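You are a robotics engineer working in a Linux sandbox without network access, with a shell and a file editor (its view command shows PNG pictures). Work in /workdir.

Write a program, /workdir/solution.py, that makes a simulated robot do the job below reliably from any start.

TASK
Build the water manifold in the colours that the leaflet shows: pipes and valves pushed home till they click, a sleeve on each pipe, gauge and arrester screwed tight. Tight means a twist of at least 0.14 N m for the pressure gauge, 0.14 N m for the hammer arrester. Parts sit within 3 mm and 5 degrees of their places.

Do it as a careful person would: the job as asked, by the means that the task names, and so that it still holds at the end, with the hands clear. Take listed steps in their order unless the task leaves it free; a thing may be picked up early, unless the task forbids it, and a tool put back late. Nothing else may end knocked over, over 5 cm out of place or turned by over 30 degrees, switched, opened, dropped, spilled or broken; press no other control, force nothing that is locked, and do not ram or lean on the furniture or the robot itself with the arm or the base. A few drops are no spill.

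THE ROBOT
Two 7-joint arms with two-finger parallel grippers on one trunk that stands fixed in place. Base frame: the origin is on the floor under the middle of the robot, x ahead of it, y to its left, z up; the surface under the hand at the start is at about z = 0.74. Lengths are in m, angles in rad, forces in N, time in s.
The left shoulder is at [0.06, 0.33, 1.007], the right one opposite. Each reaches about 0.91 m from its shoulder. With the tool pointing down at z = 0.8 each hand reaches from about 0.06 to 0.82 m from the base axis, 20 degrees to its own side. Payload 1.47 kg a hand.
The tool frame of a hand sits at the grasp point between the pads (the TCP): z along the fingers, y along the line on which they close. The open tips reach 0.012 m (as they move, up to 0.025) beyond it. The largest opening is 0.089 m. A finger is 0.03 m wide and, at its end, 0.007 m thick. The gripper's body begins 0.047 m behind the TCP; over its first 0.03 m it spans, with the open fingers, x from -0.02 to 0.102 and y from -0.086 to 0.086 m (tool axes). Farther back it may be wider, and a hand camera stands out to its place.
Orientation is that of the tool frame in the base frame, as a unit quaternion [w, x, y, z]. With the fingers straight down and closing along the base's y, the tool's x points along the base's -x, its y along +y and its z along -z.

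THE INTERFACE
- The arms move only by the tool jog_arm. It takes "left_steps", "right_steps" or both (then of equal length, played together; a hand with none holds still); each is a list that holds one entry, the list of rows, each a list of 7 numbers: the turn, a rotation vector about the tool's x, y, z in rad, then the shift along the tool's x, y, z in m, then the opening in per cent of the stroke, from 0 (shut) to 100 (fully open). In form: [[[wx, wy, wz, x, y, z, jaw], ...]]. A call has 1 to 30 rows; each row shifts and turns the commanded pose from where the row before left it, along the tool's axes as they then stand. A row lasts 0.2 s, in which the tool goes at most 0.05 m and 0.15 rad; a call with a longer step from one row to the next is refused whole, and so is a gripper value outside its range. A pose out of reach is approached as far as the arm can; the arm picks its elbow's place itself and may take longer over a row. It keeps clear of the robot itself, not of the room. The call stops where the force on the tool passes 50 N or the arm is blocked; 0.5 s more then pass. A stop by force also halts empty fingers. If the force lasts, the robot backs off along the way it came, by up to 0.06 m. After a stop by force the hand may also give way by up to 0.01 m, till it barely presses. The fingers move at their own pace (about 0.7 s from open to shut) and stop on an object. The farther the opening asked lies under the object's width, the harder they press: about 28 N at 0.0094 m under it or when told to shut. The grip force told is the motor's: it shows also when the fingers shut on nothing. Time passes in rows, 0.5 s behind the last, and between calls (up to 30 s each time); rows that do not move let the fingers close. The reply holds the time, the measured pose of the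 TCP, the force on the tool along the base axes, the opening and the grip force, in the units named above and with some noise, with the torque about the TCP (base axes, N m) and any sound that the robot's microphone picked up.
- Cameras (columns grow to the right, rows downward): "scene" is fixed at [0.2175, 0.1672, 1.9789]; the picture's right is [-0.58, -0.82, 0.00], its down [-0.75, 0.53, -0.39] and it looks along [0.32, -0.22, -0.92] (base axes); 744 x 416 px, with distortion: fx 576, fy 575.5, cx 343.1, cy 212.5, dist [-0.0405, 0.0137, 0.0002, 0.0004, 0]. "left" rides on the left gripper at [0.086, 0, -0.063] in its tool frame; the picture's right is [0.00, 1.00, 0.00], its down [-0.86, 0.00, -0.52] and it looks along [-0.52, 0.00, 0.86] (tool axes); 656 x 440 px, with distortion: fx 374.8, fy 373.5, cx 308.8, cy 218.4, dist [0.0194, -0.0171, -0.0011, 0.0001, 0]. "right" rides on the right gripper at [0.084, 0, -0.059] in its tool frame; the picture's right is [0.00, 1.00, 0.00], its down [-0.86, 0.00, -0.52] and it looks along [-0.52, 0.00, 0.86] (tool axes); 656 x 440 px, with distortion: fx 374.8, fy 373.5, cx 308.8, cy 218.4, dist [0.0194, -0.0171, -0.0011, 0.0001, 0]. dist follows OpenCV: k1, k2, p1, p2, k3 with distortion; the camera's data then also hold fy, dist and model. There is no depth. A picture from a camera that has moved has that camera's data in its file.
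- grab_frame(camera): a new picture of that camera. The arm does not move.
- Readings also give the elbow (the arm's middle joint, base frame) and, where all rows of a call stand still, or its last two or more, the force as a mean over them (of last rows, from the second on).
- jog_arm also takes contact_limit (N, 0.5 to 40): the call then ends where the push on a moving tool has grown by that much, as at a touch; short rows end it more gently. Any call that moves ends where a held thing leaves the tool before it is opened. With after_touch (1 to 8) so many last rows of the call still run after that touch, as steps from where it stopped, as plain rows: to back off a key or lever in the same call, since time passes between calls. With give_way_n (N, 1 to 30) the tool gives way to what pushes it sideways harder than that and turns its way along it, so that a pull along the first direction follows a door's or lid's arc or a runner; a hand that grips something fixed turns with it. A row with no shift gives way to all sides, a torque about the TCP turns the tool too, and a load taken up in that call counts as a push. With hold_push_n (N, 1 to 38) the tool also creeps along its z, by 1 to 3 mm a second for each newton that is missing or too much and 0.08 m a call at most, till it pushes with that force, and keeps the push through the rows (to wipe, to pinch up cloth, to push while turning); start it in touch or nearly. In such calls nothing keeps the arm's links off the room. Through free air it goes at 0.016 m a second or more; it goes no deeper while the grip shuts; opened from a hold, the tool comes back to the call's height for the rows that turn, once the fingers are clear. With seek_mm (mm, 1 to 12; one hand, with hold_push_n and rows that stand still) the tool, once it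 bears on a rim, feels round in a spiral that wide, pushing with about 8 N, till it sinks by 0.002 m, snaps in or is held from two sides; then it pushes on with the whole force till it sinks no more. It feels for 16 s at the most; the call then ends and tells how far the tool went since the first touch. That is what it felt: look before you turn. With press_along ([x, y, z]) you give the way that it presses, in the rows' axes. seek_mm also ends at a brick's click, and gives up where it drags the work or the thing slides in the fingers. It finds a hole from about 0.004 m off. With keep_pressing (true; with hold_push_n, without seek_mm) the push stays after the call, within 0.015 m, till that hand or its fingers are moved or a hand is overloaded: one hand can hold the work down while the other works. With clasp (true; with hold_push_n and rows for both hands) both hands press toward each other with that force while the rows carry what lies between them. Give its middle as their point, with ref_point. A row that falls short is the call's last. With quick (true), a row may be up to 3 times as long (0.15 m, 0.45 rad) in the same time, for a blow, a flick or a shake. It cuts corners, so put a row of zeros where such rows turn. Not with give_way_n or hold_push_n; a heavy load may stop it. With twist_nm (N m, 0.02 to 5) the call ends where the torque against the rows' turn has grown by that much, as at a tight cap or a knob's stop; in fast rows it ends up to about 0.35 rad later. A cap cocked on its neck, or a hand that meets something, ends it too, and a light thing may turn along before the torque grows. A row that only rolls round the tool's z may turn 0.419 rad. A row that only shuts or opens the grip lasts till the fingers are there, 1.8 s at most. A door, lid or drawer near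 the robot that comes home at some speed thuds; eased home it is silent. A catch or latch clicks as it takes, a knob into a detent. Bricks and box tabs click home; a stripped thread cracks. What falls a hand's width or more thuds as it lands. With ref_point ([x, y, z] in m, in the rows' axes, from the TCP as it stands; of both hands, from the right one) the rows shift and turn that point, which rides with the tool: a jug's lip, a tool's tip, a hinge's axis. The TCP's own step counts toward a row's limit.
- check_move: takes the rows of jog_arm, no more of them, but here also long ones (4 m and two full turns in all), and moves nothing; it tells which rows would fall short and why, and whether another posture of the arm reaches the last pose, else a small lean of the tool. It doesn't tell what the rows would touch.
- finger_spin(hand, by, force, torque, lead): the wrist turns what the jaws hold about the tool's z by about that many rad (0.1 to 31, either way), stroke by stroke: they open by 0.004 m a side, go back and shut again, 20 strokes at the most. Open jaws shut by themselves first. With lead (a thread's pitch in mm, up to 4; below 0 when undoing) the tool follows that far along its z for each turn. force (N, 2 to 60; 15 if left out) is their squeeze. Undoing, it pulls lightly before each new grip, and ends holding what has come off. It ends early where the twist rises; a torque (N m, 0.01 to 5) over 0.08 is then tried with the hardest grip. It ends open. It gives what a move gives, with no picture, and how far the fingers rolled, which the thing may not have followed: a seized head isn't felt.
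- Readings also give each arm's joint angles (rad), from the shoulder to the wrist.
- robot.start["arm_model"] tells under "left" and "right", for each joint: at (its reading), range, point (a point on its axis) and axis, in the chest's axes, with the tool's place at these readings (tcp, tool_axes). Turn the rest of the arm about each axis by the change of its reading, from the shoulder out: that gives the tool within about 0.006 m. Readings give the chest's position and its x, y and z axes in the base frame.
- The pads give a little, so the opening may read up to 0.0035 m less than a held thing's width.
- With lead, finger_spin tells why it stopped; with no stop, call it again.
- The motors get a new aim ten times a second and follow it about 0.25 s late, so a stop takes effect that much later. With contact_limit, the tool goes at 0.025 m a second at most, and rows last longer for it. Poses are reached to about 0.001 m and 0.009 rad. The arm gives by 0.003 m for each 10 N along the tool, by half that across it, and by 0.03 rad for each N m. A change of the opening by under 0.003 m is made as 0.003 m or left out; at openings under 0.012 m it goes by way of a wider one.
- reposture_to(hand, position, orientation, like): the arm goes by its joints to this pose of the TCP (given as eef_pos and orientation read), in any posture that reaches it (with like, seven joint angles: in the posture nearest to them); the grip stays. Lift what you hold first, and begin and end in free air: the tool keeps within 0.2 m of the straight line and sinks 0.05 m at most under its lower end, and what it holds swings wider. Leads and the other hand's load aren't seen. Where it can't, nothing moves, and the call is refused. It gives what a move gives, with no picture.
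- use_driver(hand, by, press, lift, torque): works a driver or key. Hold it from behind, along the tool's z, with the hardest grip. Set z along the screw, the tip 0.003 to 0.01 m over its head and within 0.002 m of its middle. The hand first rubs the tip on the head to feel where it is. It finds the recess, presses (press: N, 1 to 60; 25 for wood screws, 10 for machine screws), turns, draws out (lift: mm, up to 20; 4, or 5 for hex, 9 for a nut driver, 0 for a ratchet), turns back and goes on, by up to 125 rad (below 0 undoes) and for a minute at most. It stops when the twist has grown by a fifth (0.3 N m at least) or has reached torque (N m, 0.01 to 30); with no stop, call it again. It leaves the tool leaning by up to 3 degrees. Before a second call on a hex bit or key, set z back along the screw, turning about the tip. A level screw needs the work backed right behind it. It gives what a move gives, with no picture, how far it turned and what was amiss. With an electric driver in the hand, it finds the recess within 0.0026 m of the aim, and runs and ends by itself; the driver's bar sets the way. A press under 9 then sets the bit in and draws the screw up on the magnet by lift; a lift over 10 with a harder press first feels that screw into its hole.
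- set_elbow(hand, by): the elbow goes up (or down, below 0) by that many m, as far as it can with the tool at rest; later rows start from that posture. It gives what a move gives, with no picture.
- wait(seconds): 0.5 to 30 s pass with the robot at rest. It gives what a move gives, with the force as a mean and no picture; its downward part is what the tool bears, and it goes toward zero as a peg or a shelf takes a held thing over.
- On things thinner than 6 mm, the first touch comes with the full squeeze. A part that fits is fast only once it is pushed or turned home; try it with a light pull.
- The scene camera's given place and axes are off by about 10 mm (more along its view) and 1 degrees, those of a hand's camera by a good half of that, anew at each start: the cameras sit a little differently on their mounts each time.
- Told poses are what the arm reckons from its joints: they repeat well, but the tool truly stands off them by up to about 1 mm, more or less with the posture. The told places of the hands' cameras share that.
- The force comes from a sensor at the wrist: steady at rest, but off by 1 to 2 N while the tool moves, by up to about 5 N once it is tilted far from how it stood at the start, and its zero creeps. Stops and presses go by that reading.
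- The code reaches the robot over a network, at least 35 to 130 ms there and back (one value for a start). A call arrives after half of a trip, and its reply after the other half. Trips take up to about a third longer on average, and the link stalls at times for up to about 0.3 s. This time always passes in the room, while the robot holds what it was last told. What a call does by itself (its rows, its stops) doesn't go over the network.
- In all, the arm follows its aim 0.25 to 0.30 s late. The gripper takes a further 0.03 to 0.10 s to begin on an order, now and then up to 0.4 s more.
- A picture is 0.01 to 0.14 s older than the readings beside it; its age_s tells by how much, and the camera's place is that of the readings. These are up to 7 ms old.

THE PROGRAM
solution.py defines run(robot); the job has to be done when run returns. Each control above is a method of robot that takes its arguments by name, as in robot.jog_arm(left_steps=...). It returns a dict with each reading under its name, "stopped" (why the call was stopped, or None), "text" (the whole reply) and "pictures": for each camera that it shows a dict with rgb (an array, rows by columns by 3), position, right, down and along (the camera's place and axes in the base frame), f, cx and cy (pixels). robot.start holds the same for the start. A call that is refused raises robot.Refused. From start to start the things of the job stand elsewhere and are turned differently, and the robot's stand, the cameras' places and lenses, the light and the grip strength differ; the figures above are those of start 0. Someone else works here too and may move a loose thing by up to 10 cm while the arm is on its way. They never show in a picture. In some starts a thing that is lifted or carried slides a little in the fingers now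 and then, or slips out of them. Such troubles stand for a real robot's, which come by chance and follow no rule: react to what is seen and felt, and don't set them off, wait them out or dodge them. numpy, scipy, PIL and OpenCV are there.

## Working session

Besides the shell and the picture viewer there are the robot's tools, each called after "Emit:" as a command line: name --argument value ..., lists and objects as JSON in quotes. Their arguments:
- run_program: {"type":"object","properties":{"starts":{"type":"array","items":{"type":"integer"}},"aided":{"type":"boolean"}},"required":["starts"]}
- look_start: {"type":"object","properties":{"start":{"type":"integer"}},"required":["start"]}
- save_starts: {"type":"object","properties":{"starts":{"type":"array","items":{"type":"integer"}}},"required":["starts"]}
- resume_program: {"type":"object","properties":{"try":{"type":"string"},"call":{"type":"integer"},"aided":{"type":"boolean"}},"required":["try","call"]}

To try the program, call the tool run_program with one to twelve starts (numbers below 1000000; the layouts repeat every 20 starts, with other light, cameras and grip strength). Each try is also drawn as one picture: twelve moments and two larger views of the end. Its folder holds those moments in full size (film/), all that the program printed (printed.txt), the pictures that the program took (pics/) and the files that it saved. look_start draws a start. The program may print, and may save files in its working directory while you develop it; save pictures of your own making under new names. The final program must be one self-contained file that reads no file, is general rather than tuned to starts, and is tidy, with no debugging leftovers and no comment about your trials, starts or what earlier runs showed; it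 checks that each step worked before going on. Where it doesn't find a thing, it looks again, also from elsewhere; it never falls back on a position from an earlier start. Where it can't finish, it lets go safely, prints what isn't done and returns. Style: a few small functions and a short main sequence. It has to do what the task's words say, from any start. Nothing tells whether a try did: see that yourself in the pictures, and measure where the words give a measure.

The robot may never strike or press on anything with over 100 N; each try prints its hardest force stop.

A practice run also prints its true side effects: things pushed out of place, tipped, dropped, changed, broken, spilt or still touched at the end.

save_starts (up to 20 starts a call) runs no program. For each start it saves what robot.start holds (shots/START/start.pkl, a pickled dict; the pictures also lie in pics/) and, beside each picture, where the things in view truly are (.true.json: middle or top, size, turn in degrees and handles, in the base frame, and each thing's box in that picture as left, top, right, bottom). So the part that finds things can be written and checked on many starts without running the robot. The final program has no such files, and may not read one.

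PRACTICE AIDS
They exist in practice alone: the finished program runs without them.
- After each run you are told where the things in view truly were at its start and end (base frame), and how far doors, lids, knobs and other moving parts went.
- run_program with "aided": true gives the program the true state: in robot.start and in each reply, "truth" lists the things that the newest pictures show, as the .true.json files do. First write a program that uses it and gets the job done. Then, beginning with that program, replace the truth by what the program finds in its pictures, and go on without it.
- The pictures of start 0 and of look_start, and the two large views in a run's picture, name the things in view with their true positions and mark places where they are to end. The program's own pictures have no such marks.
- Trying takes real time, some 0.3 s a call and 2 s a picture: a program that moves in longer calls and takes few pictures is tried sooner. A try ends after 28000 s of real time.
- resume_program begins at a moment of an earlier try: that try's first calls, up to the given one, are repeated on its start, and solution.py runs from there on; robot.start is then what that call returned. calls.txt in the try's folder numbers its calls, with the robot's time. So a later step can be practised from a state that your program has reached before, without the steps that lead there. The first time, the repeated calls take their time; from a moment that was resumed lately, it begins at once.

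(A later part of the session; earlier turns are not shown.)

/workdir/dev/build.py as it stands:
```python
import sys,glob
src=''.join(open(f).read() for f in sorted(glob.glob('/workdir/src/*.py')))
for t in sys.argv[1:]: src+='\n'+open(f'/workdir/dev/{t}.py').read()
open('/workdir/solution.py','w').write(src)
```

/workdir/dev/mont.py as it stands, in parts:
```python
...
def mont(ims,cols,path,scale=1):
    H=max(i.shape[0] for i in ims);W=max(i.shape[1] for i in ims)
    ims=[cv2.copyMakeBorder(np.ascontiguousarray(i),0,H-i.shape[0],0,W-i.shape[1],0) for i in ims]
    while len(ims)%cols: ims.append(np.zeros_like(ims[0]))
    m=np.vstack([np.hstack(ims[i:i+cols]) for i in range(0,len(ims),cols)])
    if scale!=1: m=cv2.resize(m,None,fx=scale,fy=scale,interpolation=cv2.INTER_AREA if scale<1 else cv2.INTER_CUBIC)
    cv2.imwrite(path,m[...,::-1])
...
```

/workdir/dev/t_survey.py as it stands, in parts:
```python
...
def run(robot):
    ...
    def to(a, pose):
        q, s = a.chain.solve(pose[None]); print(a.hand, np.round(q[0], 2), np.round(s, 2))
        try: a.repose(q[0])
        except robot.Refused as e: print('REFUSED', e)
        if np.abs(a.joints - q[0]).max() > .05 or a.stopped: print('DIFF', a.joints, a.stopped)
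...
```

Emit:
run_program --starts '[0,1,2,3,4,5,6,7,8,9]'

```text
start 0: the program ran to its end; ended at 54 s after 43 calls; force stops 0; side effects: none; picture: runs/009_start0/film.png
truly, at the start (base frame, m): marker sleeve middle [0.749, 0.05, 0.75], turned 14.0 degrees; marker sleeve middle [0.396, -0.01, 0.75], turned -22.0 degrees; marker sleeve middle [0.823, 0.088, 0.75], turned -155.0 degrees; marker sleeve middle [0.478, 0.125, 0.75], turned 135.0 degrees; marker sleeve middle [0.773, -0.068, 0.75], turned 179.0 degrees; marker sleeve middle [0.677, 0.144, 0.75], turned -56.0 degrees; pipe stub middle [0.557, 0.179, 0.793], turned -90.0 degrees; pipe stub middle [0.557, 0.131, 0.793], turned -90.0 degrees; pipe stub middle [0.557, 0.083, 0.793], turned -90.0 degrees; pipe stub middle [0.613, 0.179, 0.793], turned -90.0 degrees; pipe stub middle [0.613, 0.131, 0.793], turned -90.0 degrees; pipe stub middle [0.613, 0.083, 0.793], turned -90.0 degrees; shut-off valve middle [0.441, -0.405, 0.751], turned 2.0 degrees; shut-off valve middle [0.609, -0.52, 0.751], turned -158.0 degrees; shut-off valve middle [0.454, -0.313, 0.751], turned -167.0 degrees; shut-off valve middle [0.768, -0.196, 0.751], turned -58.0 degrees
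truly, at the end (base frame, m): marker sleeve middle [0.749, 0.05, 0.75], turned 14.0 degrees; marker sleeve middle [0.396, -0.01, 0.75], turned -22.0 degrees; marker sleeve middle [0.823, 0.088, 0.75], turned -155.0 degrees; marker sleeve middle [0.478, 0.125, 0.75], turned 135.0 degrees; marker sleeve middle [0.773, -0.068, 0.75], turned 179.0 degrees; marker sleeve middle [0.677, 0.144, 0.75], turned -56.0 degrees; pipe stub middle [0.557, 0.179, 0.793], turned -90.0 degrees; pipe stub middle [0.557, 0.131, 0.793], turned -90.0 degrees; pipe stub middle [0.557, 0.083, 0.793], turned -90.0 degrees; pipe stub middle [0.613, 0.179, 0.793], turned -90.0 degrees; pipe stub middle [0.613, 0.131, 0.793], turned -90.0 degrees; pipe stub middle [0.613, 0.083, 0.793], turned -90.0 degrees; shut-off valve middle [0.441, -0.405, 0.751], turned 2.0 degrees; shut-off valve middle [0.609, -0.52, 0.751], turned -158.0 degrees; shut-off valve middle [0.454, -0.313, 0.751], turned -167.0 degrees; shut-off valve middle [0.768, -0.196, 0.751], turned -58.0 degrees
left [-0.27 -0.82 -0.06  2.47  0.05  1.2  -0.33] [0.03]
right [-0.27 -0.81 -0.06  2.47  0.05  1.2  -0.33] [0.03]
left [-0.14 -0.89 -0.05  2.61  0.05  0.99 -0.2 ] [0.05]
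left [-0.07 -0.11 -0.02  2.23  0.16  0.37 -0.22] [0.02]
left [ 0.46 -0.16 -0.13  2.4   0.48  0.14 -0.56] [0.27]
left [ 0.37 -0.44 -0.16  2.39  0.48  0.94 -1.25] [0.12]
left [ 0.17  0.06 -0.01  1.74 -0.04  1.3   0.88] [0.04]
left [ 0.52 -0.51  0.15  2.78 -1.41  0.77  2.07] [0.71]
left [-0.27 -0.82 -0.06  2.47  0.05  1.2  -0.33] [0.03]
right [-0.14 -0.89 -0.05  2.61  0.05  0.99 -0.2 ] [0.05]
right [-0.07 -0.11 -0.02  2.23  0.16  0.37 -0.22] [0.02]
right [ 0.46 -0.16 -0.13  2.4   0.48  0.14 -0.57] [0.27]
right [ 0.37 -0.44 -0.16  2.39  0.48  0.94 -1.25] [0.12]
right [ 0.17  0.07 -0.01  1.74 -0.04  1.3   0.87] [0.04]
right [ 0.52 -0.51  0.15  2.78 -1.41  0.77  2.07] [0.71]
right [ 0.66  0.52 -0.13  2.09  0.51 -0.57 -0.22] [0.09]
right [-0.27 -0.81 -0.06  2.47  0.05  1.2  -0.33] [0.03]

start 1: the program ran to its end; ended at 55 s after 43 calls; force stops 0; side effects: none; picture: runs/009_start1/film.png
truly, at the start (base frame, m): marker sleeve middle [0.487, 0.298, 0.75], turned 141.0 degrees; marker sleeve middle [0.829, 0.162, 0.75], turned 85.0 degrees; marker sleeve middle [0.498, -0.025, 0.75], turned 87.0 degrees; marker sleeve middle [0.702, 0.222, 0.75], turned -90.0 degrees; marker sleeve middle [0.428, 0.121, 0.75], turned -99.0 degrees; marker sleeve middle [0.787, 0.058, 0.75], turned -169.0 degrees; pipe stub middle [0.581, 0.271, 0.793], turned -94.0 degrees; pipe stub middle [0.577, 0.223, 0.793], turned -94.0 degrees; pipe stub middle [0.574, 0.175, 0.793], turned -94.0 degrees; pipe stub middle [0.637, 0.267, 0.793], turned -94.0 degrees; pipe stub middle [0.633, 0.219, 0.793], turned -94.0 degrees; pipe stub middle [0.63, 0.171, 0.793], turned -94.0 degrees; shut-off valve middle [0.767, -0.138, 0.751], turned -178.0 degrees; shut-off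 valve middle [0.432, -0.147, 0.751], turned -70.0 degrees; shut-off valve middle [0.625, -0.291, 0.775], turned -109.0 degrees; shut-off valve middle [0.614, -0.382, 0.751], turned -19.0 degrees
truly, at the end (base frame, m): marker sleeve middle [0.487, 0.298, 0.75], turned 141.0 degrees; marker sleeve middle [0.829, 0.162, 0.75], turned 85.0 degrees; marker sleeve middle [0.498, -0.025, 0.75], turned 87.0 degrees; marker sleeve middle [0.702, 0.222, 0.75], turned -90.0 degrees; marker sleeve middle [0.428, 0.121, 0.75], turned -99.0 degrees; marker sleeve middle [0.787, 0.058, 0.75], turned -169.0 degrees; pipe stub middle [0.581, 0.271, 0.793], turned -94.0 degrees; pipe stub middle [0.577, 0.223, 0.793], turned -94.0 degrees; pipe stub middle [0.574, 0.175, 0.793], turned -94.0 degrees; pipe stub middle [0.637, 0.267, 0.793], turned -94.0 degrees; pipe stub middle [0.633, 0.219, 0.793], turned -94.0 degrees; pipe stub middle [0.63, 0.171, 0.793], turned -94.0 degrees; shut-off valve middle [0.767, -0.138, 0.751], turned -178.0 degrees; shut-off valve middle [0.432, -0.147, 0.751], turned -70.0 degrees; shut-off valve middle [0.625, -0.291, 0.775], turned -109.0 degrees; shut-off valve middle [0.614, -0.382, 0.751], turned -19.0 degrees
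left [-0.27 -0.81 -0.06  2.47  0.05  1.2  -0.33] [0.03]
right [-0.27 -0.81 -0.06  2.47  0.05  1.2  -0.33] [0.03]
left [-0.14 -0.89 -0.05  2.61  0.05  0.99 -0.2 ] [0.05]
left [-0.08 -0.11 -0.02  2.23  0.16  0.37 -0.22] [0.02]
left [ 0.46 -0.16 -0.13  2.4   0.48  0.14 -0.56] [0.27]
left [ 0.37 -0.44 -0.16  2.39  0.48  0.94 -1.25] [0.12]
left [ 0.17  0.06 -0.01  1.74 -0.04  1.31  0.87] [0.04]
left [ 0.51 -0.51  0.15  2.78 -1.41  0.77  2.07] [0.71]
left [-0.27 -0.81 -0.06  2.47  0.05  1.2  -0.33] [0.03]
right [-0.14 -0.89 -0.05  2.61  0.05  0.99 -0.2 ] [0.05]
right [-0.07 -0.11 -0.02  2.23  0.16  0.37 -0.22] [0.02]
right [ 0.46 -0.16 -0.13  2.4   0.48  0.14 -0.56] [0.27]
right [ 0.37 -0.44 -0.16  2.39  0.48  0.94 -1.25] [0.12]
right [ 0.17  0.07 -0.01  1.74 -0.04  1.31  0.87] [0.04]
right [ 0.52 -0.51  0.15  2.78 -1.41  0.77  2.07] [0.71]
right [ 0.66  0.52 -0.13  2.09  0.51 -0.57 -0.22] [0.09]
right [-0.27 -0.81 -0.06  2.47  0.05  1.2  -0.33] [0.03]

start 2: the program ran to its end; ended at 54 s after 43 calls; force stops 0; side effects: none; picture: runs/009_start2/film.png
truly, at the start (base frame, m): marker sleeve middle [0.775, -0.078, 0.75], turned 119.0 degrees; marker sleeve middle [0.446, 0.274, 0.75], turned 17.0 degrees; marker sleeve middle [0.614, 0.161, 0.75], turned 75.0 degrees; marker sleeve middle [0.737, 0.188, 0.75], turned 120.0 degrees; marker sleeve middle [0.727, 0.247, 0.75], turned 144.0 degrees; marker sleeve middle [0.687, 0.165, 0.75], turned 8.0 degrees; pipe stub middle [0.537, 0.325, 0.793], turned -91.0 degrees; pipe stub middle [0.535, 0.277, 0.793], turned -91.0 degrees; pipe stub middle [0.534, 0.229, 0.793], turned -91.0 degrees; pipe stub middle [0.593, 0.324, 0.793], turned -91.0 degrees; pipe stub middle [0.591, 0.276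, 0.793], turned -91.0 degrees; pipe stub middle [0.59, 0.228, 0.793], turned -91.0 degrees; shut-off valve middle [0.391, -0.294, 0.751], turned -31.0 degrees; shut-off valve middle [0.569, -0.27, 0.751], turned 155.0 degrees; shut-off valve middle [0.858, -0.317, 0.751], turned -124.0 degrees; shut-off valve middle [0.909, -0.46, 0.751], turned 70.0 degrees
truly, at the end (base frame, m): marker sleeve middle [0.775, -0.078, 0.75], turned 119.0 degrees; marker sleeve middle [0.446, 0.274, 0.75], turned 17.0 degrees; marker sleeve middle [0.614, 0.161, 0.75], turned 75.0 degrees; marker sleeve middle [0.737, 0.188, 0.75], turned 120.0 degrees; marker sleeve middle [0.727, 0.247, 0.75], turned 144.0 degrees; marker sleeve middle [0.687, 0.165, 0.75], turned 8.0 degrees; pipe stub middle [0.537, 0.325, 0.793], turned -91.0 degrees; pipe stub middle [0.535, 0.277, 0.793], turned -91.0 degrees; pipe stub middle [0.534, 0.229, 0.793], turned -91.0 degrees; pipe stub middle [0.593, 0.324, 0.793], turned -91.0 degrees; pipe stub middle [0.591, 0.276, 0.793], turned -91.0 degrees; pipe stub middle [0.59, 0.228, 0.793], turned -91.0 degrees; shut-off valve middle [0.391, -0.294, 0.751], turned -31.0 degrees; shut-off valve middle [0.569, -0.27, 0.751], turned 155.0 degrees; shut-off valve middle [0.858, -0.317, 0.751], turned -124.0 degrees; shut-off valve middle [0.909, -0.46, 0.751], turned 70.0 degrees
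left [-0.27 -0.82 -0.06  2.47  0.05  1.2  -0.33] [0.03]
right [-0.27 -0.82 -0.06  2.47  0.05  1.2  -0.33] [0.03]
left [-0.14 -0.89 -0.05  2.61  0.05  0.99 -0.2 ] [0.05]
left [-0.07 -0.11 -0.02  2.23  0.16  0.37 -0.22] [0.02]
left [ 0.46 -0.16 -0.13  2.4   0.48  0.14 -0.57] [0.27]
left [ 0.37 -0.44 -0.16  2.39  0.48  0.94 -1.25] [0.12]
left [ 0.17  0.06 -0.01  1.74 -0.04  1.3   0.87] [0.04]
left [ 0.52 -0.51  0.15  2.78 -1.41  0.77  2.08] [0.71]
left [-0.27 -0.82 -0.06  2.47  0.05  1.2  -0.33] [0.03]
right [-0.14 -0.89 -0.05  2.61  0.05  0.99 -0.2 ] [0.05]
right [-0.07 -0.11 -0.02  2.23  0.16  0.37 -0.22] [0.02]
right [ 0.46 -0.16 -0.13  2.4   0.48  0.14 -0.56] [0.27]
right [ 0.37 -0.44 -0.16  2.39  0.48  0.94 -1.25] [0.12]
right [ 0.17  0.07 -0.01  1.74 -0.04  1.3   0.87] [0.04]
right [ 0.52 -0.51  0.15  2.78 -1.41  0.77  2.08] [0.71]
right [ 0.66  0.52 -0.13  2.09  0.51 -0.57 -0.22] [0.09]
right [-0.27 -0.82 -0.06  2.47  0.05  1.2  -0.33] [0.03]

start 3: the program ran to its end; ended at 56 s after 43 calls; force stops 0; side effects: none; picture: runs/009_start3/film.png
truly, at the start (base frame, m): marker sleeve middle [0.462, 0.028, 0.75], turned -170.0 degrees; marker sleeve middle [0.438, 0.286, 0.75], turned 174.0 degrees; marker sleeve middle [0.762, -0.076, 0.75], turned 53.0 degrees; marker sleeve middle [0.804, 0.378, 0.75], turned 117.0 degrees; marker sleeve middle [0.728, 0.331, 0.75], turned 118.0 degrees; marker sleeve middle [0.572, 0.414, 0.75], turned 69.0 degrees; pipe stub middle [0.584, 0.27, 0.793], turned -89.0 degrees; pipe stub middle [0.585, 0.222, 0.793], turned -89.0 degrees; pipe stub middle [0.585, 0.174, 0.793], turned -89.0 degrees; pipe stub middle [0.64, 0.271, 0.793], turned -89.0 degrees; pipe stub middle [0.641, 0.223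, 0.793], turned -89.0 degrees; pipe stub middle [0.641, 0.175, 0.793], turned -89.0 degrees; shut-off valve middle [0.402, -0.235, 0.751], turned 64.0 degrees; shut-off valve middle [0.465, -0.33, 0.751], turned 116.0 degrees; shut-off valve middle [0.756, -0.44, 0.751], turned -66.0 degrees; shut-off valve middle [0.592, -0.328, 0.751], turned 152.0 degrees
truly, at the end (base frame, m): marker sleeve middle [0.462, 0.028, 0.75], turned -170.0 degrees; marker sleeve middle [0.438, 0.286, 0.75], turned 174.0 degrees; marker sleeve middle [0.762, -0.076, 0.75], turned 53.0 degrees; marker sleeve middle [0.804, 0.378, 0.75], turned 117.0 degrees; marker sleeve middle [0.728, 0.331, 0.75], turned 118.0 degrees; marker sleeve middle [0.572, 0.414, 0.75], turned 69.0 degrees; pipe stub middle [0.584, 0.27, 0.793], turned -89.0 degrees; pipe stub middle [0.585, 0.222, 0.793], turned -89.0 degrees; pipe stub middle [0.585, 0.174, 0.793], turned -89.0 degrees; pipe stub middle [0.64, 0.271, 0.793], turned -89.0 degrees; pipe stub middle [0.641, 0.223, 0.793], turned -89.0 degrees; pipe stub middle [0.641, 0.175, 0.793], turned -89.0 degrees; shut-off valve middle [0.402, -0.235, 0.751], turned 64.0 degrees; shut-off valve middle [0.465, -0.33, 0.751], turned 116.0 degrees; shut-off valve middle [0.756, -0.44, 0.751], turned -66.0 degrees; shut-off valve middle [0.592, -0.328, 0.751], turned 152.0 degrees
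left [-0.27 -0.81 -0.06  2.47  0.05  1.2  -0.33] [0.03]
right [-0.27 -0.81 -0.06  2.47  0.05  1.2  -0.33] [0.03]
left [-0.14 -0.89 -0.05  2.61  0.05  0.99 -0.2 ] [0.05]
left [-0.08 -0.11 -0.02  2.23  0.16  0.37 -0.22] [0.02]
left [ 0.46 -0.16 -0.13  2.4   0.48  0.14 -0.57] [0.27]
left [ 0.37 -0.44 -0.16  2.39  0.48  0.94 -1.25] [0.12]
left [ 0.17  0.06 -0.01  1.74 -0.04  1.3   0.87] [0.04]
left [ 0.51 -0.51  0.15  2.78 -1.41  0.77  2.07] [0.71]
left [-0.27 -0.81 -0.06  2.47  0.05  1.2  -0.33] [0.03]
right [-0.14 -0.89 -0.05  2.61  0.05  0.99 -0.19] [0.05]
right [-0.07 -0.11 -0.02  2.23  0.16  0.37 -0.22] [0.02]
right [ 0.46 -0.16 -0.13  2.4   0.48  0.14 -0.56] [0.27]
right [ 0.37 -0.44 -0.16  2.39  0.48  0.94 -1.25] [0.12]
right [ 0.17  0.07 -0.01  1.74 -0.04  1.3   0.87] [0.04]
right [ 0.52 -0.51  0.15  2.78 -1.41  0.77  2.07] [0.71]
right [ 0.66  0.52 -0.13  2.09  0.51 -0.57 -0.22] [0.09]
right [-0.27 -0.81 -0.06  2.47  0.05  1.2  -0.33] [0.03]

start 4: the program ran to its end; ended at 51 s after 43 calls; force stops 0; side effects: none; picture: runs/009_start4/film.png
truly, at the start (base frame, m): marker sleeve middle [0.506, 0.444, 0.75], turned -111.0 degrees; marker sleeve middle [0.716, 0.271, 0.75], turned 83.0 degrees; marker sleeve middle [0.478, 0.298, 0.75], turned -157.0 degrees; marker sleeve middle [0.758, 0.306, 0.75], turned 91.0 degrees; marker sleeve middle [0.78, -0.004, 0.75], turned -126.0 degrees; marker sleeve middle [0.801, 0.081, 0.75], turned -74.0 degrees; pipe stub middle [0.584, 0.276, 0.793], turned -95.0 degrees; pipe stub middle [0.579, 0.228, 0.793], turned -95.0 degrees; pipe stub middle [0.574, 0.18, 0.793], turned -95.0 degrees; pipe stub middle [0.639, 0.27, 0.793], turned -95.0 degrees; pipe stub middle [0.635, 0.223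, 0.793], turned -95.0 degrees; pipe stub middle [0.63, 0.175, 0.793], turned -95.0 degrees; shut-off valve middle [0.444, -0.326, 0.751], turned -142.0 degrees; shut-off valve middle [0.555, -0.317, 0.751], turned 165.0 degrees; shut-off valve middle [0.47, -0.452, 0.751], turned -15.0 degrees; shut-off valve middle [0.747, -0.268, 0.751], turned 79.0 degrees
truly, at the end (base frame, m): marker sleeve middle [0.506, 0.444, 0.75], turned -111.0 degrees; marker sleeve middle [0.716, 0.271, 0.75], turned 83.0 degrees; marker sleeve middle [0.478, 0.298, 0.75], turned -157.0 degrees; marker sleeve middle [0.758, 0.306, 0.75], turned 91.0 degrees; marker sleeve middle [0.78, -0.004, 0.75], turned -126.0 degrees; marker sleeve middle [0.801, 0.081, 0.75], turned -74.0 degrees; pipe stub middle [0.584, 0.276, 0.793], turned -95.0 degrees; pipe stub middle [0.579, 0.228, 0.793], turned -95.0 degrees; pipe stub middle [0.574, 0.18, 0.793], turned -95.0 degrees; pipe stub middle [0.639, 0.27, 0.793], turned -95.0 degrees; pipe stub middle [0.635, 0.223, 0.793], turned -95.0 degrees; pipe stub middle [0.63, 0.175, 0.793], turned -95.0 degrees; shut-off valve middle [0.444, -0.326, 0.751], turned -142.0 degrees; shut-off valve middle [0.555, -0.317, 0.751], turned 165.0 degrees; shut-off valve middle [0.47, -0.452, 0.751], turned -15.0 degrees; shut-off valve middle [0.747, -0.268, 0.751], turned 79.0 degrees
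left [-0.27 -0.82 -0.06  2.47  0.05  1.2  -0.33] [0.03]
right [-0.27 -0.81 -0.06  2.47  0.05  1.2  -0.33] [0.03]
left [-0.14 -0.89 -0.05  2.61  0.05  0.99 -0.2 ] [0.05]
left [-0.07 -0.11 -0.02  2.23  0.16  0.37 -0.22] [0.02]
left [ 0.46 -0.16 -0.13  2.4   0.47  0.14 -0.56] [0.27]
left [ 0.37 -0.44 -0.16  2.39  0.48  0.94 -1.25] [0.12]
left [ 0.17  0.06 -0.01  1.74 -0.04  1.3   0.87] [0.04]
left [ 0.52 -0.51  0.15  2.78 -1.41  0.77  2.07] [0.71]
left [-0.27 -0.82 -0.06  2.47  0.05  1.2  -0.33] [0.03]
right [-0.14 -0.89 -0.05  2.61  0.05  0.99 -0.2 ] [0.05]
right [-0.07 -0.11 -0.02  2.23  0.16  0.37 -0.22] [0.02]
right [ 0.46 -0.16 -0.13  2.4   0.48  0.14 -0.57] [0.27]
right [ 0.37 -0.44 -0.16  2.39  0.48  0.94 -1.25] [0.12]
right [ 0.17  0.07 -0.01  1.74 -0.04  1.3   0.87] [0.04]
right [ 0.51 -0.51  0.15  2.78 -1.41  0.77  2.07] [0.71]
right [ 0.66  0.52 -0.13  2.09  0.51 -0.57 -0.22] [0.09]
right [-0.27 -0.81 -0.06  2.47  0.05  1.2  -0.33] [0.03]

start 5: the program ran to its end; ended at 52 s after 43 calls; force stops 0; side effects: none; picture: runs/009_start5/film.png
truly, at the start (base frame, m): marker sleeve middle [0.759, 0.039, 0.75], turned 82.0 degrees; marker sleeve middle [0.4, 0.139, 0.75], turned 144.0 degrees; marker sleeve middle [0.435, 0.278, 0.75], turned 94.0 degrees; marker sleeve middle [0.81, 0.292, 0.75], turned 21.0 degrees; marker sleeve middle [0.796, -0.088, 0.75], turned 179.0 degrees; marker sleeve middle [0.443, 0.191, 0.75], turned -80.0 degrees; pipe stub middle [0.54, 0.419, 0.793], turned -84.0 degrees; pipe stub middle [0.546, 0.371, 0.793], turned -84.0 degrees; pipe stub middle [0.551, 0.323, 0.793], turned -84.0 degrees; pipe stub middle [0.596, 0.425, 0.793], turned -84.0 degrees; pipe stub middle [0.601, 0.377, 0.793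], turned -84.0 degrees; pipe stub middle [0.607, 0.33, 0.793], turned -84.0 degrees; shut-off valve middle [0.493, -0.378, 0.751], turned -147.0 degrees; shut-off valve middle [0.655, -0.481, 0.751], turned -176.0 degrees; shut-off valve middle [0.43, -0.2, 0.751], turned -62.0 degrees; shut-off valve middle [0.758, 0.133, 0.751], turned 142.0 degrees
truly, at the end (base frame, m): marker sleeve middle [0.759, 0.039, 0.75], turned 82.0 degrees; marker sleeve middle [0.4, 0.139, 0.75], turned 144.0 degrees; marker sleeve middle [0.435, 0.278, 0.75], turned 94.0 degrees; marker sleeve middle [0.81, 0.292, 0.75], turned 21.0 degrees; marker sleeve middle [0.796, -0.088, 0.75], turned 179.0 degrees; marker sleeve middle [0.443, 0.191, 0.75], turned -80.0 degrees; pipe stub middle [0.54, 0.419, 0.793], turned -84.0 degrees; pipe stub middle [0.546, 0.371, 0.793], turned -84.0 degrees; pipe stub middle [0.551, 0.323, 0.793], turned -84.0 degrees; pipe stub middle [0.596, 0.425, 0.793], turned -84.0 degrees; pipe stub middle [0.601, 0.377, 0.793], turned -84.0 degrees; pipe stub middle [0.607, 0.33, 0.793], turned -84.0 degrees; shut-off valve middle [0.493, -0.378, 0.751], turned -147.0 degrees; shut-off valve middle [0.655, -0.481, 0.751], turned -176.0 degrees; shut-off valve middle [0.43, -0.2, 0.751], turned -62.0 degrees; shut-off valve middle [0.758, 0.133, 0.751], turned 142.0 degrees
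left [-0.27 -0.81 -0.06  2.47  0.05  1.2  -0.33] [0.03]
right [-0.27 -0.81 -0.06  2.47  0.05  1.2  -0.33] [0.03]
left [-0.14 -0.89 -0.05  2.61  0.05  0.99 -0.19] [0.05]
left [-0.07 -0.11 -0.02  2.23  0.16  0.37 -0.22] [0.02]
left [ 0.46 -0.16 -0.13  2.4   0.48  0.14 -0.56] [0.27]
left [ 0.37 -0.44 -0.16  2.39  0.48  0.94 -1.25] [0.12]
left [ 0.17  0.07 -0.01  1.74 -0.04  1.3   0.87] [0.04]
left [ 0.52 -0.5   0.15  2.78 -1.41  0.77  2.08] [0.71]
left [-0.27 -0.81 -0.06  2.47  0.05  1.2  -0.33] [0.03]
right [-0.14 -0.89 -0.05  2.61  0.05  0.99 -0.2 ] [0.05]
right [-0.08 -0.11 -0.02  2.23  0.16  0.37 -0.22] [0.02]
right [ 0.46 -0.16 -0.13  2.4   0.48  0.14 -0.57] [0.27]
right [ 0.37 -0.44 -0.16  2.39  0.48  0.94 -1.25] [0.12]
right [ 0.17  0.07 -0.01  1.74 -0.04  1.3   0.87] [0.04]
right [ 0.51 -0.51  0.15  2.78 -1.41  0.77  2.07] [0.71]
right [ 0.66  0.52 -0.13  2.09  0.51 -0.57 -0.22] [0.09]
right [-0.27 -0.81 -0.06  2.47  0.05  1.2  -0.33] [0.03]

start 6: the program ran to its end; ended at 54 s after 43 calls; force stops 0; side effects: none; picture: runs/009_start6/film.png
truly, at the start (base frame, m): marker sleeve middle [0.472, 0.113, 0.75], turned -85.0 degrees; marker sleeve middle [0.411, 0.295, 0.75], turned -169.0 degrees; marker sleeve middle [0.766, 0.29, 0.75], turned 170.0 degrees; marker sleeve middle [0.494, 0.332, 0.75], turned -15.0 degrees; marker sleeve middle [0.567, 0.475, 0.75], turned 84.0 degrees; marker sleeve middle [0.686, 0.225, 0.75], turned 159.0 degrees; pipe stub middle [0.557, 0.329, 0.793], turned -90.0 degrees; pipe stub middle [0.557, 0.281, 0.793], turned -90.0 degrees; pipe stub middle [0.557, 0.233, 0.793], turned -90.0 degrees; pipe stub middle [0.613, 0.329, 0.793], turned -90.0 degrees; pipe stub middle [0.613, 0.281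, 0.793], turned -90.0 degrees; pipe stub middle [0.613, 0.233, 0.793], turned -90.0 degrees; shut-off valve middle [0.632, -0.263, 0.751], turned 45.0 degrees; shut-off valve middle [0.732, -0.295, 0.751], turned -127.0 degrees; shut-off valve middle [0.462, -0.375, 0.751], turned -67.0 degrees; shut-off valve middle [0.488, -0.189, 0.751], turned 97.0 degrees
truly, at the end (base frame, m): marker sleeve middle [0.472, 0.113, 0.75], turned -85.0 degrees; marker sleeve middle [0.411, 0.295, 0.75], turned -169.0 degrees; marker sleeve middle [0.766, 0.29, 0.75], turned 170.0 degrees; marker sleeve middle [0.494, 0.332, 0.75], turned -15.0 degrees; marker sleeve middle [0.567, 0.475, 0.75], turned 84.0 degrees; marker sleeve middle [0.686, 0.225, 0.75], turned 159.0 degrees; pipe stub middle [0.557, 0.329, 0.793], turned -90.0 degrees; pipe stub middle [0.557, 0.281, 0.793], turned -90.0 degrees; pipe stub middle [0.557, 0.233, 0.793], turned -90.0 degrees; pipe stub middle [0.613, 0.329, 0.793], turned -90.0 degrees; pipe stub middle [0.613, 0.281, 0.793], turned -90.0 degrees; pipe stub middle [0.613, 0.233, 0.793], turned -90.0 degrees; shut-off valve middle [0.632, -0.263, 0.751], turned 45.0 degrees; shut-off valve middle [0.732, -0.295, 0.751], turned -127.0 degrees; shut-off valve middle [0.462, -0.375, 0.751], turned -67.0 degrees; shut-off valve middle [0.488, -0.189, 0.751], turned 97.0 degrees
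left [-0.27 -0.81 -0.06  2.47  0.05  1.2  -0.33] [0.03]
right [-0.27 -0.81 -0.06  2.47  0.05  1.2  -0.33] [0.03]
left [-0.14 -0.89 -0.05  2.61  0.05  0.99 -0.2 ] [0.05]
left [-0.08 -0.11 -0.02  2.23  0.16  0.37 -0.22] [0.02]
left [ 0.46 -0.16 -0.13  2.4   0.48  0.14 -0.57] [0.27]
left [ 0.37 -0.44 -0.16  2.39  0.48  0.94 -1.25] [0.12]
left [ 0.17  0.07 -0.01  1.74 -0.04  1.3   0.87] [0.04]
left [ 0.52 -0.51  0.15  2.78 -1.41  0.77  2.07] [0.71]
left [-0.27 -0.81 -0.06  2.47  0.05  1.2  -0.33] [0.03]
right [-0.14 -0.89 -0.05  2.61  0.05  0.99 -0.2 ] [0.05]
right [-0.07 -0.11 -0.02  2.23  0.16  0.37 -0.22] [0.02]
right [ 0.46 -0.16 -0.13  2.4   0.48  0.14 -0.57] [0.27]
right [ 0.37 -0.43 -0.16  2.39  0.48  0.94 -1.25] [0.12]
right [ 0.17  0.07 -0.01  1.74 -0.04  1.3   0.87] [0.04]
right [ 0.52 -0.51  0.15  2.78 -1.41  0.77  2.07] [0.71]
right [ 0.66  0.52 -0.13  2.09  0.51 -0.57 -0.22] [0.09]
right [-0.27 -0.81 -0.06  2.47  0.05  1.2  -0.33] [0.03]

start 7: the program ran to its end; ended at 54 s after 43 calls; force stops 0; side effects: none; picture: runs/009_start7/film.png
truly, at the start (base frame, m): marker sleeve middle [0.519, 0.381, 0.75], turned -155.0 degrees; marker sleeve middle [0.511, 0.082, 0.75], turned 173.0 degrees; marker sleeve middle [0.673, 0.456, 0.75], turned -99.0 degrees; marker sleeve middle [0.559, 0.117, 0.75], turned 52.0 degrees; marker sleeve middle [0.794, 0.29, 0.75], turned -64.0 degrees; marker sleeve middle [0.73, 0.487, 0.75], turned 68.0 degrees; pipe stub middle [0.607, 0.329, 0.793], turned -90.0 degrees; pipe stub middle [0.607, 0.281, 0.793], turned -90.0 degrees; pipe stub middle [0.607, 0.233, 0.793], turned -90.0 degrees; pipe stub middle [0.663, 0.329, 0.793], turned -90.0 degrees; pipe stub middle [0.663, 0.281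, 0.793], turned -90.0 degrees; pipe stub middle [0.663, 0.233, 0.793], turned -90.0 degrees; shut-off valve middle [0.563, 0.02, 0.751], turned 158.0 degrees; shut-off valve middle [0.709, -0.404, 0.751], turned -115.0 degrees; shut-off valve middle [0.802, -0.238, 0.751], turned 175.0 degrees; shut-off valve middle [0.657, -0.486, 0.751], turned 129.0 degrees
truly, at the end (base frame, m): marker sleeve middle [0.519, 0.381, 0.75], turned -155.0 degrees; marker sleeve middle [0.511, 0.082, 0.75], turned 173.0 degrees; marker sleeve middle [0.673, 0.456, 0.75], turned -99.0 degrees; marker sleeve middle [0.559, 0.117, 0.75], turned 52.0 degrees; marker sleeve middle [0.794, 0.29, 0.75], turned -64.0 degrees; marker sleeve middle [0.73, 0.487, 0.75], turned 68.0 degrees; pipe stub middle [0.607, 0.329, 0.793], turned -90.0 degrees; pipe stub middle [0.607, 0.281, 0.793], turned -90.0 degrees; pipe stub middle [0.607, 0.233, 0.793], turned -90.0 degrees; pipe stub middle [0.663, 0.329, 0.793], turned -90.0 degrees; pipe stub middle [0.663, 0.281, 0.793], turned -90.0 degrees; pipe stub middle [0.663, 0.233, 0.793], turned -90.0 degrees; shut-off valve middle [0.563, 0.02, 0.751], turned 158.0 degrees; shut-off valve middle [0.709, -0.404, 0.751], turned -115.0 degrees; shut-off valve middle [0.802, -0.238, 0.751], turned 175.0 degrees; shut-off valve middle [0.657, -0.486, 0.751], turned 129.0 degrees
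left [-0.27 -0.81 -0.06  2.47  0.05  1.2  -0.33] [0.03]
right [-0.27 -0.82 -0.06  2.47  0.05  1.2  -0.33] [0.03]
left [-0.14 -0.89 -0.05  2.61  0.05  0.99 -0.2 ] [0.05]
left [-0.08 -0.11 -0.02  2.23  0.16  0.37 -0.22] [0.02]
left [ 0.46 -0.16 -0.13  2.4   0.48  0.14 -0.57] [0.27]
left [ 0.37 -0.44 -0.16  2.39  0.48  0.94 -1.25] [0.12]
left [ 0.17  0.06 -0.01  1.74 -0.04  1.3   0.87] [0.04]
left [ 0.52 -0.51  0.15  2.78 -1.41  0.77  2.07] [0.71]
left [-0.27 -0.81 -0.06  2.47  0.05  1.2  -0.33] [0.03]
right [-0.14 -0.89 -0.05  2.61  0.05  0.99 -0.2 ] [0.05]
right [-0.07 -0.11 -0.02  2.23  0.16  0.37 -0.22] [0.02]
right [ 0.46 -0.16 -0.13  2.4   0.48  0.14 -0.57] [0.27]
right [ 0.37 -0.44 -0.16  2.39  0.48  0.94 -1.25] [0.12]
right [ 0.17  0.06 -0.01  1.74 -0.04  1.3   0.87] [0.04]
right [ 0.52 -0.51  0.15  2.78 -1.41  0.77  2.07] [0.71]
right [ 0.66  0.52 -0.13  2.09  0.51 -0.57 -0.22] [0.09]
right [-0.27 -0.82 -0.06  2.47  0.05  1.2  -0.33] [0.03]

start 8: the program ran to its end; ended at 51 s after 43 calls; force stops 0; side effects: none; picture: runs/009_start8/film.png
truly, at the start (base frame, m): marker sleeve middle [0.784, 0.161, 0.75], turned 58.0 degrees; marker sleeve middle [0.785, 0.28, 0.75], turned 118.0 degrees; marker sleeve middle [0.73, 0.497, 0.75], turned -132.0 degrees; marker sleeve middle [0.342, 0.335, 0.75], turned 123.0 degrees; marker sleeve middle [0.763, 0.08, 0.75], turned 0.0 degrees; marker sleeve middle [0.807, 0.06, 0.75], turned -145.0 degrees; pipe stub middle [0.559, 0.399, 0.793], turned -96.0 degrees; pipe stub middle [0.554, 0.351, 0.793], turned -96.0 degrees; pipe stub middle [0.549, 0.303, 0.793], turned -96.0 degrees; pipe stub middle [0.614, 0.393, 0.793], turned -96.0 degrees; pipe stub middle [0.61, 0.345, 0.793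], turned -96.0 degrees; pipe stub middle [0.605, 0.298, 0.793], turned -96.0 degrees; shut-off valve middle [0.485, -0.03, 0.751], turned -13.0 degrees; shut-off valve middle [0.546, -0.282, 0.751], turned 159.0 degrees; shut-off valve middle [0.513, -0.406, 0.751], turned 44.0 degrees; shut-off valve middle [0.779, -0.337, 0.751], turned 151.0 degrees
truly, at the end (base frame, m): marker sleeve middle [0.784, 0.161, 0.75], turned 58.0 degrees; marker sleeve middle [0.785, 0.28, 0.75], turned 118.0 degrees; marker sleeve middle [0.73, 0.497, 0.75], turned -132.0 degrees; marker sleeve middle [0.342, 0.335, 0.75], turned 123.0 degrees; marker sleeve middle [0.763, 0.08, 0.75], turned 0.0 degrees; marker sleeve middle [0.807, 0.06, 0.75], turned -145.0 degrees; pipe stub middle [0.559, 0.399, 0.793], turned -96.0 degrees; pipe stub middle [0.554, 0.351, 0.793], turned -96.0 degrees; pipe stub middle [0.549, 0.303, 0.793], turned -96.0 degrees; pipe stub middle [0.614, 0.393, 0.793], turned -96.0 degrees; pipe stub middle [0.61, 0.345, 0.793], turned -96.0 degrees; pipe stub middle [0.605, 0.298, 0.793], turned -96.0 degrees; shut-off valve middle [0.485, -0.03, 0.751], turned -13.0 degrees; shut-off valve middle [0.546, -0.282, 0.751], turned 159.0 degrees; shut-off valve middle [0.513, -0.406, 0.751], turned 44.0 degrees; shut-off valve middle [0.779, -0.337, 0.751], turned 151.0 degrees
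left [-0.27 -0.82 -0.06  2.47  0.05  1.2  -0.33] [0.03]
right [-0.27 -0.81 -0.06  2.47  0.05  1.2  -0.33] [0.03]
left [-0.14 -0.89 -0.05  2.61  0.05  0.99 -0.2 ] [0.05]
left [-0.08 -0.11 -0.02  2.23  0.16  0.37 -0.22] [0.02]
left [ 0.46 -0.16 -0.13  2.4   0.48  0.14 -0.57] [0.27]
left [ 0.37 -0.44 -0.16  2.39  0.48  0.94 -1.25] [0.12]
left [ 0.17  0.06 -0.01  1.74 -0.04  1.3   0.87] [0.04]
left [ 0.52 -0.51  0.15  2.78 -1.41  0.77  2.07] [0.71]
left [-0.27 -0.82 -0.06  2.47  0.05  1.2  -0.33] [0.03]
right [-0.14 -0.89 -0.05  2.61  0.05  0.99 -0.2 ] [0.05]
right [-0.07 -0.11 -0.02  2.23  0.16  0.37 -0.22] [0.02]
right [ 0.46 -0.16 -0.13  2.4   0.48  0.14 -0.57] [0.27]
right [ 0.37 -0.44 -0.16  2.39  0.48  0.94 -1.25] [0.12]
right [ 0.17  0.07 -0.01  1.74 -0.04  1.3   0.87] [0.04]
right [ 0.52 -0.51  0.15  2.78 -1.41  0.77  2.08] [0.71]
right [ 0.66  0.52 -0.13  2.09  0.51 -0.57 -0.22] [0.09]
right [-0.27 -0.81 -0.06  2.47  0.05  1.2  -0.33] [0.03]

start 9: the program ran to its end; ended at 51 s after 43 calls; force stops 0; side effects: none; picture: runs/009_start9/film.png
truly, at the start (base frame, m): marker sleeve middle [0.903, 0.284, 0.75], turned 81.0 degrees; marker sleeve middle [0.667, 0.52, 0.75], turned -2.0 degrees; marker sleeve middle [0.518, 0.069, 0.75], turned -173.0 degrees; marker sleeve middle [0.578, 0.56, 0.75], turned -176.0 degrees; marker sleeve middle [0.451, 0.123, 0.75], turned 43.0 degrees; marker sleeve middle [0.517, 0.247, 0.75], turned 25.0 degrees; pipe stub middle [0.612, 0.364, 0.793], turned -83.0 degrees; pipe stub middle [0.618, 0.316, 0.793], turned -83.0 degrees; pipe stub middle [0.623, 0.268, 0.793], turned -83.0 degrees; pipe stub middle [0.668, 0.37, 0.793], turned -83.0 degrees; pipe stub middle [0.673, 0.322, 0.793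], turned -83.0 degrees; pipe stub middle [0.679, 0.275, 0.793], turned -83.0 degrees; shut-off valve middle [0.604, -0.303, 0.751], turned 96.0 degrees; shut-off valve middle [0.518, -0.094, 0.751], turned -63.0 degrees; shut-off valve middle [0.59, -0.391, 0.751], turned 115.0 degrees; shut-off valve middle [0.416, -0.151, 0.751], turned -150.0 degrees
truly, at the end (base frame, m): marker sleeve middle [0.903, 0.284, 0.75], turned 81.0 degrees; marker sleeve middle [0.667, 0.52, 0.75], turned -2.0 degrees; marker sleeve middle [0.518, 0.069, 0.75], turned -173.0 degrees; marker sleeve middle [0.578, 0.56, 0.75], turned -176.0 degrees; marker sleeve middle [0.451, 0.123, 0.75], turned 43.0 degrees; marker sleeve middle [0.517, 0.247, 0.75], turned 25.0 degrees; pipe stub middle [0.612, 0.364, 0.793], turned -83.0 degrees; pipe stub middle [0.618, 0.316, 0.793], turned -83.0 degrees; pipe stub middle [0.623, 0.268, 0.793], turned -83.0 degrees; pipe stub middle [0.668, 0.37, 0.793], turned -83.0 degrees; pipe stub middle [0.673, 0.322, 0.793], turned -83.0 degrees; pipe stub middle [0.679, 0.275, 0.793], turned -83.0 degrees; shut-off valve middle [0.604, -0.303, 0.751], turned 96.0 degrees; shut-off valve middle [0.518, -0.094, 0.751], turned -63.0 degrees; shut-off valve middle [0.59, -0.391, 0.751], turned 115.0 degrees; shut-off valve middle [0.416, -0.151, 0.751], turned -150.0 degrees
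left [-0.27 -0.81 -0.06  2.47  0.05  1.2  -0.33] [0.03]
right [-0.27 -0.81 -0.06  2.47  0.05  1.2  -0.33] [0.03]
left [-0.14 -0.89 -0.05  2.61  0.05  0.99 -0.2 ] [0.05]
left [-0.08 -0.11 -0.02  2.23  0.16  0.37 -0.22] [0.02]
left [ 0.46 -0.16 -0.13  2.4   0.48  0.14 -0.57] [0.27]
left [ 0.37 -0.44 -0.16  2.39  0.48  0.94 -1.25] [0.12]
left [ 0.17  0.07 -0.01  1.74 -0.04  1.3   0.87] [0.04]
left [ 0.51 -0.51  0.15  2.78 -1.41  0.77  2.07] [0.71]
left [-0.27 -0.81 -0.06  2.47  0.05  1.2  -0.33] [0.03]
right [-0.14 -0.89 -0.05  2.61  0.05  0.99 -0.2 ] [0.05]
right [-0.07 -0.11 -0.02  2.23  0.16  0.37 -0.22] [0.02]
right [ 0.46 -0.16 -0.13  2.4   0.48  0.14 -0.57] [0.27]
right [ 0.37 -0.43 -0.16  2.39  0.48  0.94 -1.25] [0.12]
right [ 0.17  0.07 -0.01  1.74 -0.04  1.3   0.87] [0.04]
right [ 0.52 -0.51  0.15  2.78 -1.41  0.77  2.07] [0.7]
right [ 0.66  0.52 -0.13  2.09  0.51 -0.57 -0.22] [0.09]
right [-0.27 -0.81 -0.06  2.47  0.05  1.2  -0.33] [0.03]
```

```bash
cd /workdir && sed -i 's/; print(a.hand, np.round(q\[0\], 2), np.round(s, 2))//' dev/t_survey.py && python3 dev/build.py t_survey && cat > dev/slog.py <<'E'
import pickle,cv2,numpy as np,glob
def load(path):
    L=pickle.load(open(path,'rb'))
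    for e in L:
        if e.get('png') is not None: e['rgb']=cv2.imdecode(np.frombuffer(e['png'],np.uint8),1)
    return L
def survey(k):
    return load(sorted(glob.glob(f'/workdir/runs/0[01][09]_start{k}/log.pkl'))[-1])
E
cd dev && python3 -c "
from slog import *; from mont import mont
L=survey(1); mont([e['rgb'] for e in L],3,'../tmp/m.png',1)"; ls ../runs/009_start1 ../runs/009_start1/pics | head -50
```

```text
../runs/009_start1:
calls.txt
film
film.png
log.pkl
pics
printed.txt
solution.py

../runs/009_start1/pics:
000_left.json
000_left.png
000_right.json
000_right.png
000_scene.json
000_scene.png
006_left.json
006_left.png
009_left.json
009_left.png
013_left.json
013_left.png
016_left.json
016_left.png
020_left.json
020_left.png
023_left.json
023_left.png
028_right.json
028_right.png
032_right.json
032_right.png
035_right.json
035_right.png
039_right.json
039_right.png
042_right.json
042_right.png
046_right.json
046_right.png
050_right.json
050_right.png
```

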